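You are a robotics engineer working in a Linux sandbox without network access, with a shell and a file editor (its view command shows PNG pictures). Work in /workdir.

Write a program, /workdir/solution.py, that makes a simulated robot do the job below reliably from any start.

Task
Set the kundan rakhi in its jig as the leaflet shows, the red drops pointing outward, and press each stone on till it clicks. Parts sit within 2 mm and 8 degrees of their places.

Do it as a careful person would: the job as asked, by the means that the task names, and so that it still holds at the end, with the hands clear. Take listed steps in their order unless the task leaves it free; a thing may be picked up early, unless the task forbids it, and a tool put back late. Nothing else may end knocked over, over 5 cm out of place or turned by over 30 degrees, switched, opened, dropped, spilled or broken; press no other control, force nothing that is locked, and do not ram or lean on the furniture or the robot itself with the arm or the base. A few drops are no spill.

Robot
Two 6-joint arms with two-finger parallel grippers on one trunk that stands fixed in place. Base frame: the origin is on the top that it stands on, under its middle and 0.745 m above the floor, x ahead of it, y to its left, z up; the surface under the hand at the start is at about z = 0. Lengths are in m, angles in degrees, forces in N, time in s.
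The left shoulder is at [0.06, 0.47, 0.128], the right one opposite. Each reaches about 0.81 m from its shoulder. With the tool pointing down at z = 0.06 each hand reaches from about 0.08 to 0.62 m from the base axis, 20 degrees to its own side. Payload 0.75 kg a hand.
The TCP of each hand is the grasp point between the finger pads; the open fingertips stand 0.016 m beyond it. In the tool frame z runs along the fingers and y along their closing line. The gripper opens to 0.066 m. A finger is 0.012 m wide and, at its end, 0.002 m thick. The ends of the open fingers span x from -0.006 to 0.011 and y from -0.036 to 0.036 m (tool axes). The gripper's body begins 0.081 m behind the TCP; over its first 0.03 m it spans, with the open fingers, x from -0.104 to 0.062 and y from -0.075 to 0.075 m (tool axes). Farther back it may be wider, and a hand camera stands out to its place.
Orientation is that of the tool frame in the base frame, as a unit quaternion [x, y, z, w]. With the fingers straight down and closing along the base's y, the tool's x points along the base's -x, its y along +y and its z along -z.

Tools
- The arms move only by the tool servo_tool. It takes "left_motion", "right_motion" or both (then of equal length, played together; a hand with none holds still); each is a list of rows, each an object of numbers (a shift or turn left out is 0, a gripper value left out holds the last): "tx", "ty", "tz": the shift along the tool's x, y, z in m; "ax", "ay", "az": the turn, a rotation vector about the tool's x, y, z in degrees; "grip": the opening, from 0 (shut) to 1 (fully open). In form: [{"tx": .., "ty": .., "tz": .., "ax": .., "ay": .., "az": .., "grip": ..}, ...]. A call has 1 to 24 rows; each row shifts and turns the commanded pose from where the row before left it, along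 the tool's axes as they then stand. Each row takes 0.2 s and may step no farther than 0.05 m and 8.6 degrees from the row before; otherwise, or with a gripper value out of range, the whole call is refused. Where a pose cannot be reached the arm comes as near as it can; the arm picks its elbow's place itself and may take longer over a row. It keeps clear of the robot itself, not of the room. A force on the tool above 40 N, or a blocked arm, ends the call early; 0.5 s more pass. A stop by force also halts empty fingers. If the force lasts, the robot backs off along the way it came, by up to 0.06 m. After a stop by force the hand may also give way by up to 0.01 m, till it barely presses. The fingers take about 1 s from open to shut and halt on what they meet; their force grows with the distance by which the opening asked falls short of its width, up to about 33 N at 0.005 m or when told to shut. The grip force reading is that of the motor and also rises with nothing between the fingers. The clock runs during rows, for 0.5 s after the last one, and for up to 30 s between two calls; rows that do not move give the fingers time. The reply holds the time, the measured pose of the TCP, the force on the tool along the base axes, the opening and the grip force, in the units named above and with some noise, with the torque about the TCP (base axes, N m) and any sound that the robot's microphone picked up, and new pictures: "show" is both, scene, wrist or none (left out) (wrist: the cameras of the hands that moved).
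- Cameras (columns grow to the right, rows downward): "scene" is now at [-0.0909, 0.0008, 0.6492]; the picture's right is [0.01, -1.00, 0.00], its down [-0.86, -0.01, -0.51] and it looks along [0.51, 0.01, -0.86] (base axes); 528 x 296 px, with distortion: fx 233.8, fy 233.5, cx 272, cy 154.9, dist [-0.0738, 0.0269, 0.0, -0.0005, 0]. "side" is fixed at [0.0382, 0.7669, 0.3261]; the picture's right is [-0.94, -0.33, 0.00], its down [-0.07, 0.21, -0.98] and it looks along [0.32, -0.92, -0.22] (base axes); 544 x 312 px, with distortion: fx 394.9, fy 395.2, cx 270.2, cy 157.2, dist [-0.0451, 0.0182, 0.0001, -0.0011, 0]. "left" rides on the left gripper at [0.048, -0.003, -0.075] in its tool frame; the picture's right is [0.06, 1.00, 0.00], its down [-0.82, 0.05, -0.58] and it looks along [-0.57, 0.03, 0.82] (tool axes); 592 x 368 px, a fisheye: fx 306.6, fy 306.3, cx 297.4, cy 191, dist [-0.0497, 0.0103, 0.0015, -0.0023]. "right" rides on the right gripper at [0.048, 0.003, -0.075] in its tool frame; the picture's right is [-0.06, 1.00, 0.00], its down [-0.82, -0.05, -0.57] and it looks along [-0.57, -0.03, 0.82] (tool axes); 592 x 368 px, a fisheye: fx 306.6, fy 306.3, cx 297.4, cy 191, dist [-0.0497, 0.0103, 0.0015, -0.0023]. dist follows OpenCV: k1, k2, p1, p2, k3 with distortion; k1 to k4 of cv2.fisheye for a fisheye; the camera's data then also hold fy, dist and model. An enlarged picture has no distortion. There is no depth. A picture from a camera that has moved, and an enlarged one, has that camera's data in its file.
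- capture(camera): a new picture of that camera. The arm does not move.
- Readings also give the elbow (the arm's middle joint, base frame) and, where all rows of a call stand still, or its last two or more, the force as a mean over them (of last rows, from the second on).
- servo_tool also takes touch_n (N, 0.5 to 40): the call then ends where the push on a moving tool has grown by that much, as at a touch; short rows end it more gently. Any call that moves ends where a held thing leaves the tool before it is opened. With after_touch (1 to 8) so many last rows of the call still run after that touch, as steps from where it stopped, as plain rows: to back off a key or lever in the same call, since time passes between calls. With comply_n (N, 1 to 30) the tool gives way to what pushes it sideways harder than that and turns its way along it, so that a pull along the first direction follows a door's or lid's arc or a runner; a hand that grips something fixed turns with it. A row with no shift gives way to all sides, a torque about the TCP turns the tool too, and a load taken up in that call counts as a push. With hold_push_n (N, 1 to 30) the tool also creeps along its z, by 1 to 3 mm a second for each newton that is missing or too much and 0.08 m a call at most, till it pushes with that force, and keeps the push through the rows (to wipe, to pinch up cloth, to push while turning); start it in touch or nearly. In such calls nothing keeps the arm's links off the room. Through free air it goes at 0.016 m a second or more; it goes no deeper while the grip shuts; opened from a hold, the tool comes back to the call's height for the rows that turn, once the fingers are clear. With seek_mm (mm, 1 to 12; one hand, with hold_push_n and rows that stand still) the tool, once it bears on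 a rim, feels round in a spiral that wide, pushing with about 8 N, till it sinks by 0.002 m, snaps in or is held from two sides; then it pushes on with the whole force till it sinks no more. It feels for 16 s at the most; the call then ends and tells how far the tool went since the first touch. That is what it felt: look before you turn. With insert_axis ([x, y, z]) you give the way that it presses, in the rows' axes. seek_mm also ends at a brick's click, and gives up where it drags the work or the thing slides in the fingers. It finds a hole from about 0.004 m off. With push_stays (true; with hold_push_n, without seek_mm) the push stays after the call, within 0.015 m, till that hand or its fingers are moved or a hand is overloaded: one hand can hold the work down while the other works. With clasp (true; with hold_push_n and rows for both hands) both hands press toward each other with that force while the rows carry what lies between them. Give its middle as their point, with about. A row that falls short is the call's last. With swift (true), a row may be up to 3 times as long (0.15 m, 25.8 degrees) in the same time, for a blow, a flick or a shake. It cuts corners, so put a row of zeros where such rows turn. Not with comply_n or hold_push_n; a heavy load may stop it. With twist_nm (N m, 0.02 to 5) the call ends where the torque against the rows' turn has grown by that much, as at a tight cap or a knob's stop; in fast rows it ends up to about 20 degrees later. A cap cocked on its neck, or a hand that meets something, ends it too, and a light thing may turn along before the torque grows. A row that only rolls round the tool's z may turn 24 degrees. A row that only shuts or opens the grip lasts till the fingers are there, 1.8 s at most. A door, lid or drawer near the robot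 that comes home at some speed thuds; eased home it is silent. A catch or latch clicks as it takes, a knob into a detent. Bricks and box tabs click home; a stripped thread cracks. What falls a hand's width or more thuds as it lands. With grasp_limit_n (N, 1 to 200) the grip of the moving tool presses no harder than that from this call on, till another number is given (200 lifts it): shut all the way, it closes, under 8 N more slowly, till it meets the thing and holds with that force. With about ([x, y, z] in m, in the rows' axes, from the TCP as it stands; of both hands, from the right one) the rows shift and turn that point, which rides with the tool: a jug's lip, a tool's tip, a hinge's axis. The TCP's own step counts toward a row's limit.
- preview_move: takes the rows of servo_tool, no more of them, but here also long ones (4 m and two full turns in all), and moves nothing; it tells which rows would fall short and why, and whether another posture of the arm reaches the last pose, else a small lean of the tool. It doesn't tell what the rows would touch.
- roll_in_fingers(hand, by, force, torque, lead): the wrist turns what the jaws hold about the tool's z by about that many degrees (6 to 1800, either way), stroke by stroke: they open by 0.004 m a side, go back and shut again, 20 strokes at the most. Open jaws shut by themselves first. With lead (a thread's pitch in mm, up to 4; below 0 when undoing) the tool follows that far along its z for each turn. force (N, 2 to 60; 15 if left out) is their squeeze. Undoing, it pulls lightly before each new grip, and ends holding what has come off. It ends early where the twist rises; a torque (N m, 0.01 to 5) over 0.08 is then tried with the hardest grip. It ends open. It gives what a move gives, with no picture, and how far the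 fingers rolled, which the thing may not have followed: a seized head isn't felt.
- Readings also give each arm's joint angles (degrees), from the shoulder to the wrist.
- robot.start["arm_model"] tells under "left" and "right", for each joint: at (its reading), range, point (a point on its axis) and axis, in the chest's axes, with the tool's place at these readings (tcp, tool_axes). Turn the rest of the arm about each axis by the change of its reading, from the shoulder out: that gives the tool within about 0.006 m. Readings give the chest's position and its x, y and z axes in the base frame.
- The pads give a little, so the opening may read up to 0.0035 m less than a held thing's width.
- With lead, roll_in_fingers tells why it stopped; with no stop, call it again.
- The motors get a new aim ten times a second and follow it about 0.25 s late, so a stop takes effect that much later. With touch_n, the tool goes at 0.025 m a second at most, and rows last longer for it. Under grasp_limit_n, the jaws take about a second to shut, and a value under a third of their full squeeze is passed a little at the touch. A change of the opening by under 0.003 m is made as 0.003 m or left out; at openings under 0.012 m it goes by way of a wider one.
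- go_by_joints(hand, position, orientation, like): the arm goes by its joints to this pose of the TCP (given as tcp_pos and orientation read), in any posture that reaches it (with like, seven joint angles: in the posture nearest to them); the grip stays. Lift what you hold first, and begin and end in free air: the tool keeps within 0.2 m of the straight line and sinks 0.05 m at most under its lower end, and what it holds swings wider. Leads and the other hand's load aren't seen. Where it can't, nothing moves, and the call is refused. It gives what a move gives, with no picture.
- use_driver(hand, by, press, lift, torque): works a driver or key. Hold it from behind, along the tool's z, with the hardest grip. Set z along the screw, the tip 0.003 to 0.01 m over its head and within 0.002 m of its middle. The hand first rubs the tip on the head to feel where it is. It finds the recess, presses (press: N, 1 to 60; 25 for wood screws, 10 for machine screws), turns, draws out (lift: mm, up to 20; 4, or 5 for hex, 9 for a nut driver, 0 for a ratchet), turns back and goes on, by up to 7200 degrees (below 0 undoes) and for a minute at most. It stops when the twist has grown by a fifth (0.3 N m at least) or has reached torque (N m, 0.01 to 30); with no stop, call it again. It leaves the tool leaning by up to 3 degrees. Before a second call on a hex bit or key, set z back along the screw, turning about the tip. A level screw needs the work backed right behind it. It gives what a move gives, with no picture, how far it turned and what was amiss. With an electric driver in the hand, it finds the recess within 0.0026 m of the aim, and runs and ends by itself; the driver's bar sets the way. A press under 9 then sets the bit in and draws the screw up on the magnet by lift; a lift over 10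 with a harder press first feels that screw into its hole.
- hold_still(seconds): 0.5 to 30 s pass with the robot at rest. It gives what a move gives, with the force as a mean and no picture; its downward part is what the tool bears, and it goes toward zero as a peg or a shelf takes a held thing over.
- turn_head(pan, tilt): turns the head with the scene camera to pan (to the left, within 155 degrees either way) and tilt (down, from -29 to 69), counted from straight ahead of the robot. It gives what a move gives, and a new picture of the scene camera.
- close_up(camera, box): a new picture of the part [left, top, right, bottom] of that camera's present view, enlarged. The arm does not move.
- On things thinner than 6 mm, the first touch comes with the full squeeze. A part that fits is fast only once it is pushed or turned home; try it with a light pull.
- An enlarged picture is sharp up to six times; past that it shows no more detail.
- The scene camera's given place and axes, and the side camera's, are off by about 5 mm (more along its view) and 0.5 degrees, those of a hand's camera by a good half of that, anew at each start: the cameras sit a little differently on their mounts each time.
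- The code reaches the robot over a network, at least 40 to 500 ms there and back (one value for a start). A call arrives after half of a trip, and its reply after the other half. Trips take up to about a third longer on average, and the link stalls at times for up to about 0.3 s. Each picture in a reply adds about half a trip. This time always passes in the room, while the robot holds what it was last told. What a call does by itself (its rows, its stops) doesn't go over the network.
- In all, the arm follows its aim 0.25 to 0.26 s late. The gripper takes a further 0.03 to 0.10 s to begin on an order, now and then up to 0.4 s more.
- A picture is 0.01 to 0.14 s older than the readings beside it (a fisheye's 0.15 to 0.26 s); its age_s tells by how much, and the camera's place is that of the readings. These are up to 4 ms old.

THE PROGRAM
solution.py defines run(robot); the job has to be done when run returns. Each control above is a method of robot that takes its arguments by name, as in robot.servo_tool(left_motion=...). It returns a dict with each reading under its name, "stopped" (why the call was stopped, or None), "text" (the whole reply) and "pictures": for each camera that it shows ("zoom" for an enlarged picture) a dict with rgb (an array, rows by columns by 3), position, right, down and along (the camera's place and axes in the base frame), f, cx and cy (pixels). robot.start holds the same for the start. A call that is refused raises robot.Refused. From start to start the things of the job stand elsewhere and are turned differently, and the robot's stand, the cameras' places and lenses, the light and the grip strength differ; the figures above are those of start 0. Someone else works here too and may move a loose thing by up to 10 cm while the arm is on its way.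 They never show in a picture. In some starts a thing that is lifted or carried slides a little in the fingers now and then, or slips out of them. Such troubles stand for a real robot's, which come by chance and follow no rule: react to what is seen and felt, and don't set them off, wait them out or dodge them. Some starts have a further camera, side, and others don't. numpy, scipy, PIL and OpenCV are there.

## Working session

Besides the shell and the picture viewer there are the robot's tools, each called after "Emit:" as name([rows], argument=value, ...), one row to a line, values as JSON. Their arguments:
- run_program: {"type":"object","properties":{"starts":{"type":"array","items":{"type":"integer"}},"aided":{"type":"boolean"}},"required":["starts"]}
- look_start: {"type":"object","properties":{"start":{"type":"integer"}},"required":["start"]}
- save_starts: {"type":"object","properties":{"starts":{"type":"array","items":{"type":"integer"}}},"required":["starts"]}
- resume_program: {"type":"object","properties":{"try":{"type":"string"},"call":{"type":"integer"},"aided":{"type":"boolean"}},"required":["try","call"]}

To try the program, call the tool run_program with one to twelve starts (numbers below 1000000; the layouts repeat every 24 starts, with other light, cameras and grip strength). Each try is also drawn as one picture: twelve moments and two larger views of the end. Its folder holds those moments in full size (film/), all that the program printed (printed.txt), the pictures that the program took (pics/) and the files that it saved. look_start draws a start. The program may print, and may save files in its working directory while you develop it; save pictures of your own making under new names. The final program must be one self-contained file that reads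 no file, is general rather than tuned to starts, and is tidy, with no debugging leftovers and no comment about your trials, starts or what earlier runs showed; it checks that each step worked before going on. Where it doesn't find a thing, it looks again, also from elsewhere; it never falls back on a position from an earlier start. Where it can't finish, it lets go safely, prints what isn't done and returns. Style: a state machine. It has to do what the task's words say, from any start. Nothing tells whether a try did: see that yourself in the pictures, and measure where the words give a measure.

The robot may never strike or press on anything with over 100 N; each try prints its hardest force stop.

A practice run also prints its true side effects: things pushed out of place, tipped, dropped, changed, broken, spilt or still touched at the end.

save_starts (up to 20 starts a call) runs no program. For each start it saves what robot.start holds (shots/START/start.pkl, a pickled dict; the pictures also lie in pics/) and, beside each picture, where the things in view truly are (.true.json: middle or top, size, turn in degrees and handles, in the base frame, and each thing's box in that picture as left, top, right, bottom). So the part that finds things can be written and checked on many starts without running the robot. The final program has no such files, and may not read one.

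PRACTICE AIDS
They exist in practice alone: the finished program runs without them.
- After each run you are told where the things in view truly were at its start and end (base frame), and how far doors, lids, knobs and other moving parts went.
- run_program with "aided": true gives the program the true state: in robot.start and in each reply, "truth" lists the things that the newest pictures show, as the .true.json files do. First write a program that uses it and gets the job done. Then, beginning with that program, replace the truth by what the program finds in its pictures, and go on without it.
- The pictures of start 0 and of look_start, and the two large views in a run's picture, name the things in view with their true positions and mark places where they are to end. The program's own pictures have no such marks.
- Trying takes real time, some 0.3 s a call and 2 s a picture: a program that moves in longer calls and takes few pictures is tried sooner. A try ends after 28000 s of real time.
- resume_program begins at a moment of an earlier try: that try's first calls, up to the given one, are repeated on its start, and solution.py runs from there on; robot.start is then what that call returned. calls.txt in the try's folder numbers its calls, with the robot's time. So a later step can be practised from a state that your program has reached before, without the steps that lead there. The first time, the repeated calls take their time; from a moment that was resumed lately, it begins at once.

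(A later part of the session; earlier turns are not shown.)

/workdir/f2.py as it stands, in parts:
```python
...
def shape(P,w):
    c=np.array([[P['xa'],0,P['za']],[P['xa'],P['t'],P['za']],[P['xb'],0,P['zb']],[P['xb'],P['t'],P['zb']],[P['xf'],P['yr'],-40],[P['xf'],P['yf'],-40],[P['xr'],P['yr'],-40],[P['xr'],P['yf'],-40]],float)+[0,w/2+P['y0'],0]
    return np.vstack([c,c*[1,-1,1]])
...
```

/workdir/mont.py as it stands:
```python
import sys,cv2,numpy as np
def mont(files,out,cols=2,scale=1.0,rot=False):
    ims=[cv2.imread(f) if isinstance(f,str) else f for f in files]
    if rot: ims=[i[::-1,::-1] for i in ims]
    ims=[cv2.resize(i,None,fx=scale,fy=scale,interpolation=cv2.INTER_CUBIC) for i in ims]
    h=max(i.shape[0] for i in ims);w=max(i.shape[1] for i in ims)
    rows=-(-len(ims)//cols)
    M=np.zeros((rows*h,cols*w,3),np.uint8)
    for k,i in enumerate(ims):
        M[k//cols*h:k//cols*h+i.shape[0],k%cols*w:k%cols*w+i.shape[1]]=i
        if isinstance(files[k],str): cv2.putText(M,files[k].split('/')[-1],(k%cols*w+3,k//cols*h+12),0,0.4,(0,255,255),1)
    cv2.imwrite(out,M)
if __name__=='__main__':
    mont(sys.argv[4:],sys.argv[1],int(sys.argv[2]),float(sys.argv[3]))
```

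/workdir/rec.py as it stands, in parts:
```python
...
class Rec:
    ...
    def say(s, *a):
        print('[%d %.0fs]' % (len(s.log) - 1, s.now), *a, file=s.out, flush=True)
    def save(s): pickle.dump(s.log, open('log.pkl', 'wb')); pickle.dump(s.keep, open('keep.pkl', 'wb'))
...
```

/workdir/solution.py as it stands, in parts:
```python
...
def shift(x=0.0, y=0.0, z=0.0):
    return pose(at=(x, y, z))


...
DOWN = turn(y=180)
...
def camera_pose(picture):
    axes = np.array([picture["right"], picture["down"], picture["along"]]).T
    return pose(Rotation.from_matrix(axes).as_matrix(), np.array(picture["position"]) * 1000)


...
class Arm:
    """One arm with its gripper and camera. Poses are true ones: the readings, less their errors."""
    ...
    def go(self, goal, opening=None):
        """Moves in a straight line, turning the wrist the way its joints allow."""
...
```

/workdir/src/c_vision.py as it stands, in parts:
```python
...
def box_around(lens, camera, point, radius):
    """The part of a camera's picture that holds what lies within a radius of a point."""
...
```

```bash
cd /workdir && cat src/d_arm.py
```

```text
# ----------------------------------------------------------------------- arms

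FULL_OPENING = 66.0
WRIST_TO_TCP = 200.0
FRICTION_BAND = np.array([0.2, 0.85, 0.5, 0.2, 0.2, 0.15]) * DEGREE
COMPLIANCE = 1 / np.array([43e3, 200e3, 180e3, 10.4e3, 37.1e3, 10.4e3])


def rows_for(change):
    """The rows of servo_tool that add up to a change of pose, in a straight line."""
    ahead, twist = np.split(vector_of(change), 2)
    count = int(max(np.linalg.norm(ahead) / 45, np.linalg.norm(twist) / (8 * DEGREE))) + 1
    steps = [motion(np.r_[0, 0, 0, -twist * k / count])[:3, :3] @ ahead for k in range(count)]
    return [dict(zip(("tx", "ty", "tz", "ax", "ay", "az"), (np.r_[step / 1000, twist / DEGREE] / count).tolist()))
            for step in steps]


class Chain:
    """The kinematics of one arm."""

    def __init__(self, model, chest):
        self.used = [k for k, axis in enumerate(model["axis"]) if any(axis)]
        self.rest = np.array(model["at"])[self.used] * DEGREE
        self.points = (np.array(model["point"])[self.used] + chest) * 1000
        axes = np.array(model["axis"])[self.used]
        self.axes = axes / np.linalg.norm(axes, axis=1, keepdims=True)
        self.limits = np.array(model["range"])[self.used] * DEGREE
        self.home = pose(Rotation.from_matrix(np.array(model["tool_axes"]).T).as_matrix(),
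                         (np.array(model["tcp"]) + chest) * 1000)
        self.shoulder = self.points[1]

    def forward(self, joints):
        """The tool's pose, and its motion about the base's origin for each joint."""
        link, axes, points = np.eye(4), [], []
        for axis, point, angle in zip(self.axes, self.points, joints - self.rest):
            axes.append(link[:3, :3] @ axis)
            points.append(link[:3, :3] @ point + link[:3, 3])
            rotation = cv2.Rodrigues(axis * angle)[0]
            link = link @ pose(rotation, point - rotation @ point)
        return link @ self.home, np.c_[np.cross(points, axes), axes].T

    def tool(self, joints):
        return self.forward(joints)[0]

    def stretch(self, tool):
        return np.linalg.norm(carry(tool, (0, 0, -WRIST_TO_TCP)) - self.shoulder)

    def solve(self, goal, joints=None):
        """The joint angles for a tool pose, or None."""
        if joints is None:
            toward = goal[:2, 3] - self.shoulder[:2]
            joints = np.array([np.arctan2(toward[1], toward[0]) * self.axes[0, 2], 0.4, 1.3, 0, 1.4, 0])
            joints[5] = heading(inverse(self.tool(joints)) @ goal) * DEGREE * np.sign(
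                self.axes[5] @ self.home[:3, 2])
        for _ in range(40):
            tool, jacobian = self.forward(joints)
            miss = vector_of(inverse(tool) @ goal)
            if abs(miss).max() < 1e-5:
                return np.r_[joints[:5], wrapped(joints[5], 2 * np.pi)]
            step = np.linalg.lstsq(adjoint(inverse(tool)) @ jacobian, miss, rcond=None)[0]
            joints = joints + step * min(1, 0.4 / abs(step).max())
        return None


class Arm:
    """One arm with its gripper and camera. Poses are true ones: the readings, less their errors."""

    def __init__(self, robot, side):
        self.robot, self.side = robot, side
        self.chain = Chain(robot.start["arm_model"][side], np.array(robot.start["chest position"]))
        self.lens = robot.start["pictures"][side]
        self.take(robot.start)
        self.given_mount = inverse(self.chain.tool(self.joints)) @ camera_pose(self.lens)
        self.mount = self.given_mount
        self.offsets = np.zeros(6)
        self.aim = self.chain.tool(self.joints)
        self.sag = np.array([0, -0.45, 0, 0, 0, 0]) * DEGREE

    def take(self, reply):
        self.reply = reply
        read = pose(Rotation.from_quat(reply[self.side + "_orientation"]).as_matrix(),
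                    np.array(reply[self.side + "_tcp_pos"]) * 1000)
        rounded = np.array(reply[self.side + "_joint angles"])[self.chain.used] * DEGREE
        exact = self.chain.solve(read, rounded)
        self.joints = rounded if exact is None else exact
        self.width = reply[self.side + "_width"] * 1000

    @property
    def tool(self):
        return self.chain.tool(self.joints + self.offsets)

    def joints_for(self, goal, stretch=590.0, margin=3.0):
        """The readings at which the tool has a pose, or None if it is out of reach."""
        joints = self.chain.solve(goal) if self.chain.stretch(goal) <= stretch else None
        if joints is None:
            return None
        joints = wrapped(joints - self.offsets, 2 * np.pi)
        low, high = self.chain.limits.T
        return joints if ((joints > low + margin * DEGREE) & (joints < high - margin * DEGREE)).all() else None

    def send(self, aims, opening=None, rest=1, **options):
        """Plays a path of the motors' aims, given as joint angles."""
        rows = []
        for joints in aims:
            after = self.chain.tool(joints)
            rows += rows_for(inverse(self.aim) @ after)
            self.aim = after
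        rows += [{"tx": 0.0} for _ in range(rest)]
        if opening is not None:
            rows[0]["grip"] = float(np.clip(opening / FULL_OPENING, 0, 1))
        while rows:
            self.take(self.robot.servo_tool(**{self.side + "_motion": rows[:24]}, **options))
            rows = rows[24:]
            if self.reply["stopped"]:
                self.aim = self.chain.tool(self.joints)
                return False
        return True

    def lead(self, way):
        """How far the motors must aim past the joints to move them in a given direction."""
        return self.sag + FRICTION_BAND * np.clip(way / (0.05 * DEGREE), -1, 1)

    def follow(self, path, opening=None):
        """Moves through free air along joint readings, and learns from what it falls short by."""
        aims, lead = [], self.sag + 1
        for before, after in zip([self.joints, *path], path):
            last, lead = lead, self.lead(after - before)
            if abs(lead - last)[1:3].max() > FRICTION_BAND[2]:
                aims.append(before + lead)
            aims.append(after + lead)
        if not self.send(aims, opening):
            return False
        slid = abs(after - before) > 0.1 * DEGREE
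        self.sag = self.sag + 0.6 * slid * np.clip(after - self.joints, -DEGREE, DEGREE)
        return True

    def near(self, goal, joints=None):
        """The readings for a pose close to given ones."""
        joints = self.joints if joints is None else joints
        exact = self.chain.solve(goal, joints + self.offsets)
        return joints if exact is None else joints + wrapped(exact - self.offsets - joints, 2 * np.pi)

    def go(self, goal, opening=None):
        """Moves in a straight line, turning the wrist the way its joints allow."""
        start, end, here = self.joints, self.joints_for(goal, stretch=600, margin=1), self.tool[:3, 3]
        count = int(max(np.linalg.norm(goal[:3, 3] - here) / 35, abs(end - start).max() / (7 * DEGREE))) + 1
        path = []
        for share in np.arange(1, count + 1) / count:
            between = start + (end - start) * share
            turned = self.chain.tool(between + self.offsets)[:3, :3]
            path.append(self.near(pose(turned, here + (goal[:3, 3] - here) * share), between))
        return self.follow(path, opening)

    def settle(self, goal, point=FINGERTIP, aside=0.55, height=1.0):
        """Brings a point of the tool to where it is at a pose. Friction makes a joint that turns back
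        lag widely, so the tool comes down at a slant and creeps on the same way."""
        outward = np.r_[goal[:2, 3] - self.chain.shoulder[:2], 0]
        outward /= np.linalg.norm(outward)
        slant = 1.5 * outward + 1.5 * np.cross([0, 0, 1], outward) + [0, 0, 6]
        for slack in (1, 1.3, 1.8):
            if not self.follow([self.near(shift(*slant * share) @ goal) for share in (2.7, 1.6, 1)]):
                return False
            for _ in range(6):
                gap = carry(self.tool, point) - carry(goal, point)
                if np.hypot(*gap[:2]) < aside * slack and abs(gap[2]) < height * slack:
                    return True
                if gap[2] < -height * slack:
                    break
                if not self.send([self.chain.solve(shift(*-0.65 * gap) @ self.aim, self.joints)], rest=0):
                    return False
        return False

    def grip(self, opening, **options):
        self.send([], opening=opening, rest=4, **options)

    def look(self, point, radius):
        """An enlarged picture of what lies within a radius of a point."""
        box = box_around(self.lens, self.tool @ self.mount, point, radius)
        view = View(self.robot.close_up(camera=self.side, box=box)["pictures"]["zoom"])
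        exact = self.chain.solve(view.camera @ inverse(self.given_mount), self.joints)
        if exact is not None:
            self.joints = exact
        view.camera = self.tool @ self.mount
        return view

    def fingers(self):
        return moved(finger_shape(self.width), self.tool)


class Calibration:
    """Finds the backing's place, the joints' zero errors and the cameras' mounts from all sightings."""

    def __init__(self, arms, backing):
        self.arms, self.backing, self.first = arms, backing, backing
        self.sightings = []

    def add(self, arm, view, fit, of_fingers=False):
        slack = spread(0.1, 0.3) if of_fingers else spread(0.2, 0.15)
        weight = fit.information @ np.linalg.inv(np.eye(6) + slack @ fit.information)
        self.sightings.append((arm, None if of_fingers else arm.joints, inverse(view.camera) @ fit.pose, weight))
        for _ in range(3):
            self.improve()
        view.camera = arm.tool @ arm.mount

    def improve(self):
        count = 6 + 12 * len(self.arms)
        own = {arm: np.arange(6, 18) + 12 * k for k, arm in enumerate(self.arms)}
        sigmas = np.r_[10, 10, 10, 1e-5, 1e-5, 1.0,
                       np.tile(np.r_[[3 * DEGREE] * 6, [4] * 3, [0.35 * DEGREE] * 3], len(self.arms))]
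        state = np.concatenate([vector_of(inverse(self.first) @ self.backing)] + [
            np.r_[arm.offsets, vector_of(inverse(arm.given_mount) @ arm.mount)] for arm in self.arms])
        normal, gradient = np.diag(sigmas ** -2), state / sigmas ** 2
        for arm, joints, seen, weight in self.sightings:
            jacobian = np.zeros((6, count))
            jacobian[:, own[arm][6:]] = adjoint(inverse(seen))
            if joints is None:
                miss = vector_of(arm.mount @ seen)
            else:
                tool, motions = arm.chain.forward(joints + arm.offsets)
                miss = vector_of(inverse(self.backing) @ tool @ arm.mount @ seen)
                jacobian[:, own[arm][:6]] = adjoint(inverse(self.backing)) @ motions
                jacobian[:, :6] = -np.eye(6)
            trust = weight / (1 + miss @ weight @ miss / 50)
            normal += jacobian.T @ trust @ jacobian
            gradient += jacobian.T @ trust @ miss
        step = -np.linalg.solve(normal, gradient)
        self.backing = self.backing @ motion(step[:6])
        for arm in self.arms:
            arm.offsets = arm.offsets + step[own[arm][:6]]
            arm.mount = arm.mount @ motion(step[own[arm][6:]])
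```

```bash
cd /workdir && cat rec.py dev.py ov.py x3.py; echo ------; cat x1.py
```

```text
import pickle, os
np.set_printoptions(precision=2, suppress=True, linewidth=200)
class Rec:
    def __init__(s, robot):
        s._r = robot; s.start = robot.start; s.Refused = robot.Refused; s.note = None
        s.log = [('start', {}, robot.start, None)]; s.out = open('notes.txt', 'w'); s.now = robot.start.get('t', 0); s.keep = []
    def __getattr__(s, n):
        f = getattr(s._r, n)
        def g(**kw):
            r = f(**kw); d = dict(r)
            d['pictures'] = {c: {k: v for k, v in p.items() if k != 'rgb'} for c, p in r.get('pictures', {}).items()}
            s.log.append((n, kw, d, s.note)); s.now = r.get('t', s.now); return r
        return g
    def say(s, *a):
        print('[%d %.0fs]' % (len(s.log) - 1, s.now), *a, file=s.out, flush=True)
    def save(s): pickle.dump(s.log, open('log.pkl', 'wb')); pickle.dump(s.keep, open('keep.pkl', 'wb'))
def deg(v): return np.r_[v[:3], np.degrees(v[3:])]
import sys,glob,json,pickle,time,os
import numpy as np,cv2
from mont import mont
from plot import plot
np.set_printoptions(precision=2,suppress=True,linewidth=200)
for _f in sorted(glob.glob('/workdir/src/[a-z]_*.py')): exec(compile(open(_f).read(),_f,'exec'))
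def draw(view,solids,ground='mat',z=1.0,reach=3):
    o=outline_of(view,solids,ground)
    im=cv2.resize(np.clip(255*(view.colour/255)**.75,0,255).astype(np.uint8)[...,::-1],None,fx=z,fy=z,interpolation=cv2.INTER_CUBIC)
    if len(o.pixels)==0: return im
    d,w=edges_near(view,o,reach)
    for k,u in enumerate(o.pixels):
        col=(0,255,0) if (w[k]>0 and abs(d[k])<1.5) else (255,80,0)
        cv2.circle(im,tuple(np.round(((u+.5)*z-.5)*4).astype(int)),4,col,-1,cv2.LINE_AA,2)
    return im
def deg(v): return np.r_[v[:3],np.degrees(v[3:])]
from dev import *
def load(run):
    log=pickle.load(open(f'runs/{run}/log.pkl','rb'));keep=pickle.load(open(f'runs/{run}/keep.pkl','rb'))
    files=sorted(glob.glob(f'runs/{run}/pics/*zoom*.png'))
    zc=[i for i,l in enumerate(log) if 'zoom' in l[2].get('pictures',{})]
    assert len(files)==len(zc),(len(files),len(zc))
    fm=dict(zip(zc,files))
    def view(call,camera=None):
        p=dict(log[call][2]['pictures']['zoom']);p['rgb']=cv2.imread(fm[call])[...,::-1].copy()
        v=View(p)
        if camera is not None: v.camera=camera
        return v
    return log,keep,view
def run(robot):
    robot=Rec(robot)
    try: Exp(robot).main()
    finally: robot.save()
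class Exp:
    def __init__(s,robot):
        s.robot=robot;s.say=robot.say
        s.arms=[Arm(robot,'left'),Arm(robot,'right')]
        s.truth=robot.start['truth']
        B=np.array([t['centre'] for t in s.truth if t['name']=='rakhi backing'][0])*1e3;B[2]=27
        s.cal=Calibration(s.arms,shift(*B));s.B=B;s.rng=np.random.default_rng(1)
    def keep(s,tag,arm,view,**kw):
        s.robot.keep.append(dict(tag=tag,call=len(s.robot.log)-1,side=arm.side,joints=arm.joints,width=arm.width,camera=view.camera,tool=arm.tool,backing=s.cal.backing,**kw))
    def park(s,a):
        t=a.tool
        if t[2,3]<150:
            up=shift(0,0,150-t[2,3])@t
            if a.joints_for(up) is not None: a.go(up)
        a.go(shift(330,a.chain.shoulder[1]*.9,230)@DOWN)
    def scene(s): return moved(BACKING,s.cal.backing)
    def views(s,a,P,n,ds,tilts,clear):
        cands=[]
        for yaw,(tx,ty),d in product(range(-180,180,30),tilts,ds):
            R=turn(z=yaw+7)@DOWN@turn(tx,ty)
            ray=FINGERTIP+[8,0,0]-a.mount[:3,3];aim=a.mount[:3,3]+ray/np.linalg.norm(ray)*d
            T=shift(*P)@R@shift(*-aim);q=a.joints_for(T,575,10)
            if q is not None and carry(T,[[3.9,35,16],[3.9,-35,16]])[:,2].min()>P[2]+clear and carry(T,[[-104,0,-80]])[0,0]<s.B[0]+200: cands.append((q,T,d))
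        chosen=[min(cands,key=lambda c:abs(c[0][5]-a.joints[5])+abs(c[0][3]))]
        while len(chosen)<n: chosen.append(max(cands,key=lambda c:min(np.linalg.norm((c[0]-o[0])*[1,1,1,1,1,.4]) for o in chosen)))
        return chosen[:1]+sorted(chosen[1:],key=lambda c:c[0][5])
    def hop(s,a,T,z=100):
        t=a.tool
        for G in(shift(0,0,max(0,z-t[2,3]))@t,shift(0,0,max(0,z-T[2,3]))@T):
            if a.joints_for(G,595) is not None: a.go(G)
        a.go(T);s.say('  go miss',*a.miss(T,FINGERTIP))
    def calibrate(s,a):
        B=s.cal.backing[:3,3]
        for k,(q,T,d) in enumerate(s.views(a,B,12,(150,190),[(0,0),(20,0),(-20,0),(0,20),(0,-25),(15,-20),(-15,-20)],28)):
            s.hop(a,T);v=a.look(s.cal.backing[:3,3],62)
            if k==0: f=find_shape(v,BACKING,s.cal.backing,spread(15,6),25,(-8,-4,0,4,8),(-15,-10,-5,0,5,10,15),a.fingers());f=fit_shape(v,BACKING,f.pose,spread(15,6),a.fingers(),reaches=(14,8,5,3,3))
            else: f=find_shape(v,BACKING,s.cal.backing,spread(5,3),10,(-2,0,2),(-4,0,4),a.fingers())
            s.say('view',k,deg(vector_of(inverse(s.cal.backing)@f.pose)),round(f.support,2),f.edges);s.keep('backing',a,v,pose=f.pose)
            if f.support>.5: s.cal.add(a,v,f)
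        T=shift(*B)@turn(z=0)@DOWN
        T=min((turn(z=y)@DOWN for y in (0,90,180,270)),key=lambda R:abs((a.joints_for(shift(*B+[0,0,60])@R) if a.joints_for(shift(*B+[0,0,60])@R) is not None else np.ones(6)*9)[5]))
        aim=a.mount[:3,3]+(FINGERTIP-a.mount[:3,3])*1.55
        s.hop(a,shift(*s.cal.backing[:3,3])@T@shift(*-aim))
        for w in(45,30,15):
            a.grip(w);v=a.look(carry(a.tool,FINGERTIP),32)
            f=find_shape(v,finger_shape(a.width),a.tool,spread(4,.4),10,rises=(-6,-3,0,3,6),around=s.scene())
            s.say('fingers',deg(vector_of(inverse(a.tool)@f.pose)),round(f.support,2),f.edges);s.keep('fingers',a,v,pose=f.pose)
            if f.support>.5: s.cal.add(a,v,f,True)
        a.grip(66)
        s.say(a.side,'offsets',np.degrees(a.offsets),'mount',deg(vector_of(inverse(a.given_mount)@a.mount)),'B',deg(vector_of(s.cal.backing)))
    def main(s):
        L,R=s.arms
        for a in s.arms: s.park(a)
        def at(name,k=0):
            c=np.array([t['centre'] for t in s.truth if t['name']==name][k])*1e3;c[2]=20;return c
        for a,parts in((L,[('crystal',at('crystal border')),('chain',at('ball chain border')),('ruby',at('ruby border')),('tile',at('centre tile'))]),
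                       (R,[('white',at('round stone',4)),('drop',at('drop stone',2)),('green',at('round stone',2))])):
            s.calibrate(a)
            for name,P in parts:
                kind=KINDS[name]
                for q,T,d in s.views(a,P,6,(122,),[(0,0),(0,10),(0,-12),(8,0),(-8,0)],12):
                    s.hop(a,T,80)
                    for k in range(3):
                        a.settle(T,tries=1);s.say('  settle',k,*a.miss(T,FINGERTIP),np.degrees(a.sag))
                    v=a.look(P,kind.half*1.5+8);s.keep('part',a,v,pose=shift(*P),kind=name)
            s.park(a)
------
def run(robot):
    robot=Rec(robot)
    try: Exp(robot).main()
    finally: robot.save()
class Base:
    def __init__(s,robot):
        s.robot=robot;s.say=robot.say
        s.arms=[Arm(robot,'left'),Arm(robot,'right')]
        s.truth=robot.start['truth']
        B=np.array([t['centre'] for t in s.truth if t['name']=='rakhi backing'][0])*1e3;B[2]=27
        s.cal=Calibration(s.arms,shift(*B));s.seated=[]
    def keep(s,tag,arm,view,**kw):
        s.robot.keep.append(dict(tag=tag,call=len(s.robot.log)-1,side=arm.side,joints=arm.joints,width=arm.width,camera=view.camera,tool=arm.tool,backing=s.cal.backing,**kw))
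    def park(s,a):
        t=a.tool
        if t[2,3]<150:
            up=shift(0,0,150-t[2,3])@t
            if a.joints_for(up) is not None: a.go(up)
        a.go(shift(330,a.chain.shoulder[1]*.9,230)@DOWN)
    def scene(s): return moved(BACKING+s.seated,s.cal.backing)
    def calibrate(s,a):
        B=s.cal.backing[:3,3];sg=1 if a.side=='left' else -1
        cands=[]
        for yaw,(tx,ty),d in product(range(-180,180,30),[(0,0),(20,0),(-20,0),(0,20),(0,-25),(15,-20),(-15,-20)],(150,)):
            R=turn(z=yaw)@DOWN@turn(tx,ty)
            aim=a.given_mount[:3,3]+a.given_mount[:3,:3]@np.array([0,-.18,1])*d
            T=shift(*B)@R@shift(*-aim);q=a.joints_for(T,575,10)
            if q is not None and carry(T,FINGERTIP)[2]>B[2]+40: cands.append((q,T))
        s.say(len(cands),'candidates')
        chosen=[min(cands,key=lambda c:abs(c[0][5]-a.joints[5])+abs(c[0][3]))]
        while len(chosen)<7: chosen.append(max(cands,key=lambda c:min(np.linalg.norm((c[0]-o[0])*[1,1,1,1,1,.3]) for o in chosen)))
        chosen=chosen[:1]+sorted(chosen[1:],key=lambda c:c[0][5])
        for k,(q,T) in enumerate(chosen):
            if k==0:
                up=shift(0,0,60)@T
                if a.joints_for(up) is not None: a.go(up,66)
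            a.go(T);v=a.look(s.cal.backing[:3,3],62)
            if k==0: f=find_shape(v,BACKING,s.cal.backing,spread(15,6),25,(-8,-4,0,4,8),(-15,-10,-5,0,5,10,15),a.fingers());f=fit_shape(v,BACKING,f.pose,spread(15,6),a.fingers(),reaches=(14,8,5,3,3))
            else: f=find_shape(v,BACKING,s.cal.backing,spread(5,3),10,(-2,0,2),(-4,0,4),a.fingers())
            s.say('view',k,deg(vector_of(inverse(s.cal.backing)@f.pose)),round(f.support,2),f.edges);s.keep('backing',a,v,pose=f.pose)
            if f.support>.5: s.cal.add(a,v,f)
            if k==0:
                for w in(45,20):
                    aim=a.mount[:3,3]+(FINGERTIP-a.mount[:3,3])*1.55
                    T2=shift(*s.cal.backing[:3,3])@pose(T[:3,:3])@shift(*-aim)
                    a.go(T2);a.grip(w);v=a.look(carry(a.tool,FINGERTIP),32)
                    f=find_shape(v,finger_shape(a.width),a.tool,spread(4,.4),10,around=s.scene())
                    s.say('fingers',deg(vector_of(inverse(a.tool)@f.pose)),round(f.support,2),f.edges);s.keep('fingers',a,v,pose=f.pose)
                    if f.support>.5: s.cal.add(a,v,f,True)
                a.grip(66)
        s.say(a.side,'offsets',np.degrees(a.offsets),'mount',deg(vector_of(inverse(a.given_mount)@a.mount)),'B',deg(vector_of(s.cal.backing)))
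    def travel(s,a,T,opening=None,z=90):
        t=a.tool
        if t[2,3]<z: a.go(shift(0,0,z-t[2,3])@t)
        a.go(shift(0,0,max(0,z-T[2,3]))@T,opening);a.go(T)
    def state(s,a): return dict(F=a.reply[a.side+'_wrist_force'],w=round(a.width,1),g=a.reply[a.side+'_gripper_force'],stop=a.reply['stopped'],extra=[l for l in a.reply['text'].split('\n') if not l.startswith(('left','right','t:','chest','head'))])
    def settle(s,a,T,point=FINGERTIP,**kw):
        n=len(s.robot.log);ok=a.settle(T,point,**kw);g,t=a.miss(T,point);s.say('  settle',ok,len(s.robot.log)-n,g,t)
    def pick(s,a,kind,P,grasp):
        s.travel(a,shift(0,0,30)@P@grasp,2*kind.half+12)
        for h,reach in((10,10),(0,3)):
            v=a.look(P[:3,3],kind.half*1.5+reach)
            f=find_shape(v,kind.shape,P,spread(4,(.4,.4,5)),reach,around=a.fingers())
            s.say('part',kind.name,deg(vector_of(inverse(P)@f.pose)),f.pose[:3,3],round(f.support,2),f.edges);s.keep('part',a,v,pose=f.pose,kind=kind.name)
            P=levelled(f.pose)
            if kind.period==45: P=shift(*P[:3,3])
            T=shift(0,0,h)@P@grasp
            if h: a.go(T);s.settle(a,T,aside=.8,height=1)
            else: s.settle(a,T,aside=.7,height=.35)
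        a.grip(0);s.say('closed',s.state(a))
        held=inverse(a.tool)@P
        v=a.look(P[:3,3],kind.half*1.5+3);f=find_shape(v,kind.shape,P,spread(1,2),3,around=a.fingers())
        s.say('gripped',deg(vector_of(grasp@inverse(a.tool)@f.pose)),round(f.support,2));s.keep('gripped',a,v,pose=f.pose,kind=kind.name)
        a.go(shift(0,0,30)@a.tool);s.say('lifted',s.state(a))
        return s.inhand(a,kind,inverse(grasp),grasp)
    def inhand(s,a,kind,held,grasp,around=[]):
        P=a.tool@held
        v=a.look(P[:3,3],kind.half*1.5+3);f=find_shape(v,kind.shape,P,spread(1,2),3,around=a.fingers()+around)
        s.say('in hand',deg(vector_of(grasp@inverse(a.tool)@f.pose)),round(f.support,2));s.keep('held',a,v,pose=f.pose,kind=kind.name)
        return inverse(a.tool)@f.pose
    def aim(s,a,kind,held,seat,h):
        B=s.cal.backing;T=shift(0,0,h+10)@B@seat@inverse(held);s.travel(a,T)
        for hh in (h+3,h):
            v=a.look(B[:3,3],58)
            f=find_shape(v,BACKING+s.seated,s.cal.backing,spread(1,.4),3,around=a.fingers()+moved(kind.shape,a.tool@held))
            s.say('backing',deg(vector_of(inverse(s.cal.backing)@f.pose)),round(f.support,2),f.edges);s.keep('aim',a,v,pose=f.pose,kind=kind.name,held=held)
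            B=levelled(f.pose);T=shift(0,0,hh)@B@seat@inverse(held)
            s.settle(a,T,held[:3,3],aside=.35 if hh==h else .8,height=.7)
        return B@seat
    def push(s,a,force,point,**kw):
        tool,Jm=a.chain.forward(a.joints+a.offsets);p=carry(tool,point);F=np.array([0,0,-force])
        a.run([a.joints+a.lead+COMPLIANCE*(Jm.T@np.r_[F,np.cross(p,F)])],**kw)
    def where(s,a,held,S): return deg(vector_of(inverse(S)@a.tool@held))
class Exp(Base):
    def main(s):
        L,R=s.arms
        for a in s.arms: s.park(a)
        for a in s.arms: s.calibrate(a);s.park(a)
        def at(name,k=0):
            c=np.array([t['centre'] for t in s.truth if t['name']==name][k])*1e3;c[2]=20;return shift(*c)
        for name,tn,z in(('crystal','crystal border',0),('chain','ball chain border',3.2),('ruby','ruby border',6.4),('tile','centre tile',9.6)):
            kind=KINDS[name];grasp=shift(0,0,.7)@DOWN@shift(*-FINGERTIP);a=L
            held=s.pick(a,kind,at(tn),grasp)
            seat=shift(0,0,z)@turn(z=-45);S=s.aim(a,kind,held,seat,5.5 if name!='tile' else 8.5)
            for k in range(7):
                s.push(a,1.5,held[:3,3]);s.say('  push',k,s.where(a,held,S),s.state(a))
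            s.inhand(a,kind,held,grasp,s.scene())
            a.grip(2*kind.half+4);s.say('opened',s.state(a))
            a.lead=np.clip(a.lead,-3*FRICTION_BAND,3*FRICTION_BAND) if False else a.lead
            T=shift(0,0,30)@a.tool;q=a.joints_for(T);a.run([q-FRICTION_BAND*[0,1,0,0,0,0]]);a.lead=-FRICTION_BAND*[0,1,0,0,0,0];a.grip(66)
            v=a.look(S[:3,3],40);f=find_shape(v,kind.shape,S,spread(2,5),4,around=a.fingers()+s.scene())
            s.say('seated',deg(vector_of(inverse(S)@f.pose)),round(f.support,2));s.keep('seated',a,v,pose=f.pose,kind=name)
            s.seated+=moved(kind.shape,seat)
        s.park(L)
        for name,P,seat in(('white',at('round stone',4),shift(0,0,POST_TOP)),('drop',at('drop stone',0),turn(z=-45)@shift(28.5)),('green',at('round stone',2),turn(z=-90)@shift(37.55))):
            kind=KINDS[name];grasp=shift(0,0,1.2)@DOWN@shift(*-FINGERTIP);a=R
            held=s.pick(a,kind,P,grasp);S=s.aim(a,kind,held,seat,5.5)
            for k in range(16):
                s.push(a,1.5 if k<6 else 3,held[:3,3]);s.say('  push',k,s.where(a,held,S),s.state(a))
            s.inhand(a,kind,held,grasp,s.scene())
            a.run([a.joints]);s.say('  relaxed',s.where(a,held,S),s.state(a))
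            a.grip(15);s.say('opened',s.state(a))
            T=shift(0,0,30)@a.tool;q=a.joints_for(T);a.run([q-FRICTION_BAND*[0,1,0,0,0,0]]);a.lead=-FRICTION_BAND*[0,1,0,0,0,0];a.grip(40)
            v=a.look(S[:3,3],15);f=find_shape(v,kind.shape,S,spread(2,5),4,around=a.fingers()+s.scene())
            s.say('seated',deg(vector_of(inverse(S)@f.pose)),round(f.support,2));s.keep('seated',a,v,pose=f.pose,kind=name)
            s.seated+=moved(kind.shape,seat)
        s.park(R)
```

```bash
cd /workdir && ls shots/0 shots/0/pics runs; cat shots/0/pics/000_scene.true.json | head -c 5000; cat mont.py; cat x4.py
```

```text
runs:
002_start1
004_start0
005_start0
006_start0
007_start0
008_start15
008_start5
008_start6
009_start15
009_start5
009_start9
010_start9
011_start9
012_start1
012_start42
012_start5
013_start9

shots/0:
pics
start.pkl

shots/0/pics:
000_left.json
000_left.png
000_left.true.json
000_right.json
000_right.png
000_right.true.json
000_scene.json
000_scene.png
000_scene.true.json
000_side.json
000_side.png
000_side.true.json
{"time_s": 0.0, "things": [{"name": "crystal border", "centre": [0.385, 0.195, 0.023], "size": [0.044, 0.044, 0.005], "yaw": -90.0, "tilt": 0, "foot_top_z": [0.02, 0.025], "box": [210, 122, 225, 134]}, {"name": "ball chain border", "centre": [0.303, 0.27, 0.023], "size": [0.035, 0.035, 0.005], "yaw": -90.0, "tilt": 0, "foot_top_z": [0.02, 0.025], "box": [185, 143, 198, 153]}, {"name": "ruby border", "centre": [0.385, 0.27, 0.023], "size": [0.026, 0.026, 0.005], "yaw": -90.0, "tilt": 0, "foot_top_z": [0.02, 0.025], "box": [191, 124, 200, 131]}, {"name": "centre tile", "centre": [0.315, 0.197, 0.022], "size": [0.017, 0.017, 0.004], "yaw": -90.0, "tilt": 0, "foot_top_z": [0.02, 0.024], "box": [211, 143, 217, 148]}, {"name": "drop stone", "centre":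 [0.408, -0.045, 0.024], "size": [0.016, 0.01, 0.008], "yaw": 0.0, "tilt": 0, "foot_top_z": [0.02, 0.028]}, {"name": "drop stone", "centre": [0.408, -0.125, 0.024], "size": [0.016, 0.01, 0.008], "yaw": 0.0, "tilt": 0, "foot_top_z": [0.02, 0.028]}, {"name": "drop stone", "centre": [0.364, -0.085, 0.024], "size": [0.016, 0.01, 0.008], "yaw": 0.0, "tilt": 0, "foot_top_z": [0.02, 0.028]}, {"name": "drop stone", "centre": [0.32, -0.165, 0.024], "size": [0.016, 0.01, 0.008], "yaw": 0.0, "tilt": 0, "foot_top_z": [0.02, 0.028]}, {"name": "round stone", "centre": [0.405, -0.085, 0.024], "size": [0.01, 0.01, 0.008], "yaw": -90.0, "tilt": 0, "foot_top_z": [0.02, 0.028]}, {"name": "round stone", "centre": [0.361, -0.165, 0.024], "size": [0.01, 0.01, 0.008], "yaw": -90.0, "tilt": 0, "foot_top_z": [0.02, 0.028]}, {"name": "round stone", "centre": [0.317, -0.045, 0.024], "size": [0.01, 0.01, 0.008], "yaw": -90.0, "tilt": 0, "foot_top_z": [0.02, 0.028]}, {"name": "round stone", "centre": [0.317, -0.125, 0.024], "size": [0.01, 0.01, 0.008], "yaw": -90.0, "tilt": 0, "foot_top_z": [0.02, 0.028]}, {"name": "round stone", "centre": [0.361, -0.125, 0.024], "size": [0.01, 0.01, 0.008], "yaw": -90.0, "tilt": 0, "foot_top_z": [0.02, 0.028]}, {"name": "rakhi backing", "centre": [0.298, 0.065, 0.034], "size": [0.086, 0.086, 0.019], "yaw": -90.0, "tilt": 0, "foot_top_z": [0.024, 0.043], "box": [241, 138, 268, 162]}, {"name": "rakhi tie", "centre": [0.255, 0.169, 0.014], "corners": [[0.219, 0.208, 0.011], [0.298, 0.108, 0.026], [0.298, 0.108, 0.026], [0.229, 0.234, 0.011]], "top_z": 0.027, "box": [199, 149, 241, 174]}, {"name": "rakhi board", "centre": [0.323, 0.065, 0.014], "size": [0.54, 0.25, 0.027], "yaw": -90.0, "tilt": 0, "foot_top_z": [0.0, 0.027], "box": [165, 116, 343, 182]}]}import sys,cv2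,numpy as np
def mont(files,out,cols=2,scale=1.0,rot=False):
    ims=[cv2.imread(f) if isinstance(f,str) else f for f in files]
    if rot: ims=[i[::-1,::-1] for i in ims]
    ims=[cv2.resize(i,None,fx=scale,fy=scale,interpolation=cv2.INTER_CUBIC) for i in ims]
    h=max(i.shape[0] for i in ims);w=max(i.shape[1] for i in ims)
    rows=-(-len(ims)//cols)
    M=np.zeros((rows*h,cols*w,3),np.uint8)
    for k,i in enumerate(ims):
        M[k//cols*h:k//cols*h+i.shape[0],k%cols*w:k%cols*w+i.shape[1]]=i
        if isinstance(files[k],str): cv2.putText(M,files[k].split('/')[-1],(k%cols*w+3,k//cols*h+12),0,0.4,(0,255,255),1)
    cv2.imwrite(out,M)
if __name__=='__main__':
    mont(sys.argv[4:],sys.argv[1],int(sys.argv[2]),float(sys.argv[3]))
from scipy.optimize import nnls
def run(robot):
    robot=Rec(robot)
    try: main(robot)
    finally: robot.save()
def frame(a,T):
    u=np.r_[(T[:3,3]-a.chain.shoulder)[:2],0];u/=np.linalg.norm(u);return np.array([u,np.cross([0,0,1],u),[0,0,1]])
def jac(a,point):
    tool,Jm=a.chain.forward(a.joints+a.offsets);p=carry(tool,point)
    return np.vstack([Jm[:3]+np.cross(Jm[3:].T,p).T,Jm[3:]/DEGREE])
def ratchet(a,goal,rec,gain,short,ow):
    end=a.near(goal);M=frame(a,goal)
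    rolled=turn(*M[0]*2+[0,0,2]);top=a.near(shift(0,0,16)@pose(rolled[:3,:3]@goal[:3,:3],goal[:3,3]),end)
    a.go(a.chain.tool(top+a.offsets));s=np.sign(end-top)
    a.follow([end+(top-end)*.6,end+(top-end)*short])
    qa=a.chain.solve(a.aim,a.joints);W=np.array([1,1,.6,ow,ow,ow])
    for k in range(10):
        g,t=a.miss(goal,FINGERTIP);rec.append(np.r_[M@g,M@t])
        dq=s*nnls(W[:,None]*jac(a,FINGERTIP)*s,-W*np.r_[g,t])[0]
        qa=qa+gain*dq;a.send([qa],rest=0)
def creep(a,goal,rec,gain,start):
    M=frame(a,goal)
    a.go(shift(*M.T@(np.array(start)*[2.5,2.5,3]))@goal);a.follow([a.near(shift(*M.T@(np.array(start)*k))@goal) for k in (1.5,1)])
    for k in range(10):
        g,t=a.miss(goal,FINGERTIP);g=M@g;rec.append(np.r_[g,M@t])
        d=-gain*g
        a.send([a.chain.solve(shift(*M.T@d)@a.aim,a.joints)],rest=0)
def main(robot):
    L,R=Arm(robot,'left'),Arm(robot,'right');rng=np.random.default_rng(3)
    R.go(shift(330,-423,230)@DOWN);a=L
    for n in range(12):
        while True:
            T=shift(rng.uniform(250,400),rng.uniform(-30,220),85)@turn(z=rng.uniform(-60,60))@DOWN
            if a.joints_for(shift(0,0,30)@T,575,10) is not None: break
        for name,f,args in(('r1',ratchet,(.6,.3,.5)),('r2',ratchet,(.9,.2,.5)),('c1',creep,(.5,(2,2,7))),('c2',creep,(.7,(1.5,1.5,6)))):
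            a.go(shift(*rng.uniform(-10,10,2),30)@T);rec=[];f(a,T,rec,*args);robot.keep.append((name,np.array(rec)))
```

View /workdir/start0/pics/000_scene.png

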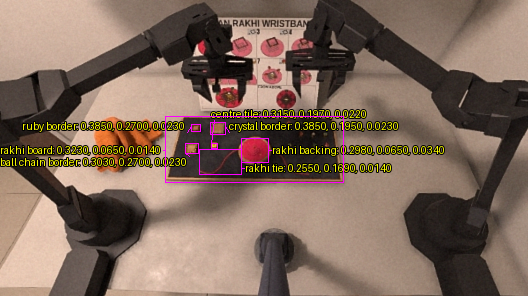

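```bash
cd /workdir && cat > x5.py <<'EOF'
def run(robot):
    robot=Rec(robot)
    try: main(robot)
    finally: robot.save()
def main(robot):
    arms=[Arm(robot,'left'),Arm(robot,'right')]
    for a in arms: a.go(shift(330,a.chain.shoulder[1]*.95,260)@DOWN)
    lens=robot.turn_head(pan=0,tilt=57)['pictures']['scene']
    h,w=lens['rgb'].shape[:2]
    robot.close_up(camera='scene',box=[0,0,w,h])
    B=np.array([t['centre'] for t in robot.start['truth'] if t['name']=='rakhi backing'][0])*1e3
    for dy in(170,0,-170):
        box=box_around(lens,camera_pose(lens),B+[40,dy,0],150)
        r=robot.close_up(camera='scene',box=box);robot.say(box,r['pictures']['zoom']['rgb'].shape)
EOF
cat src/[a-d]_*.py rec.py x5.py > solution.py
```

```text
(no output)
```

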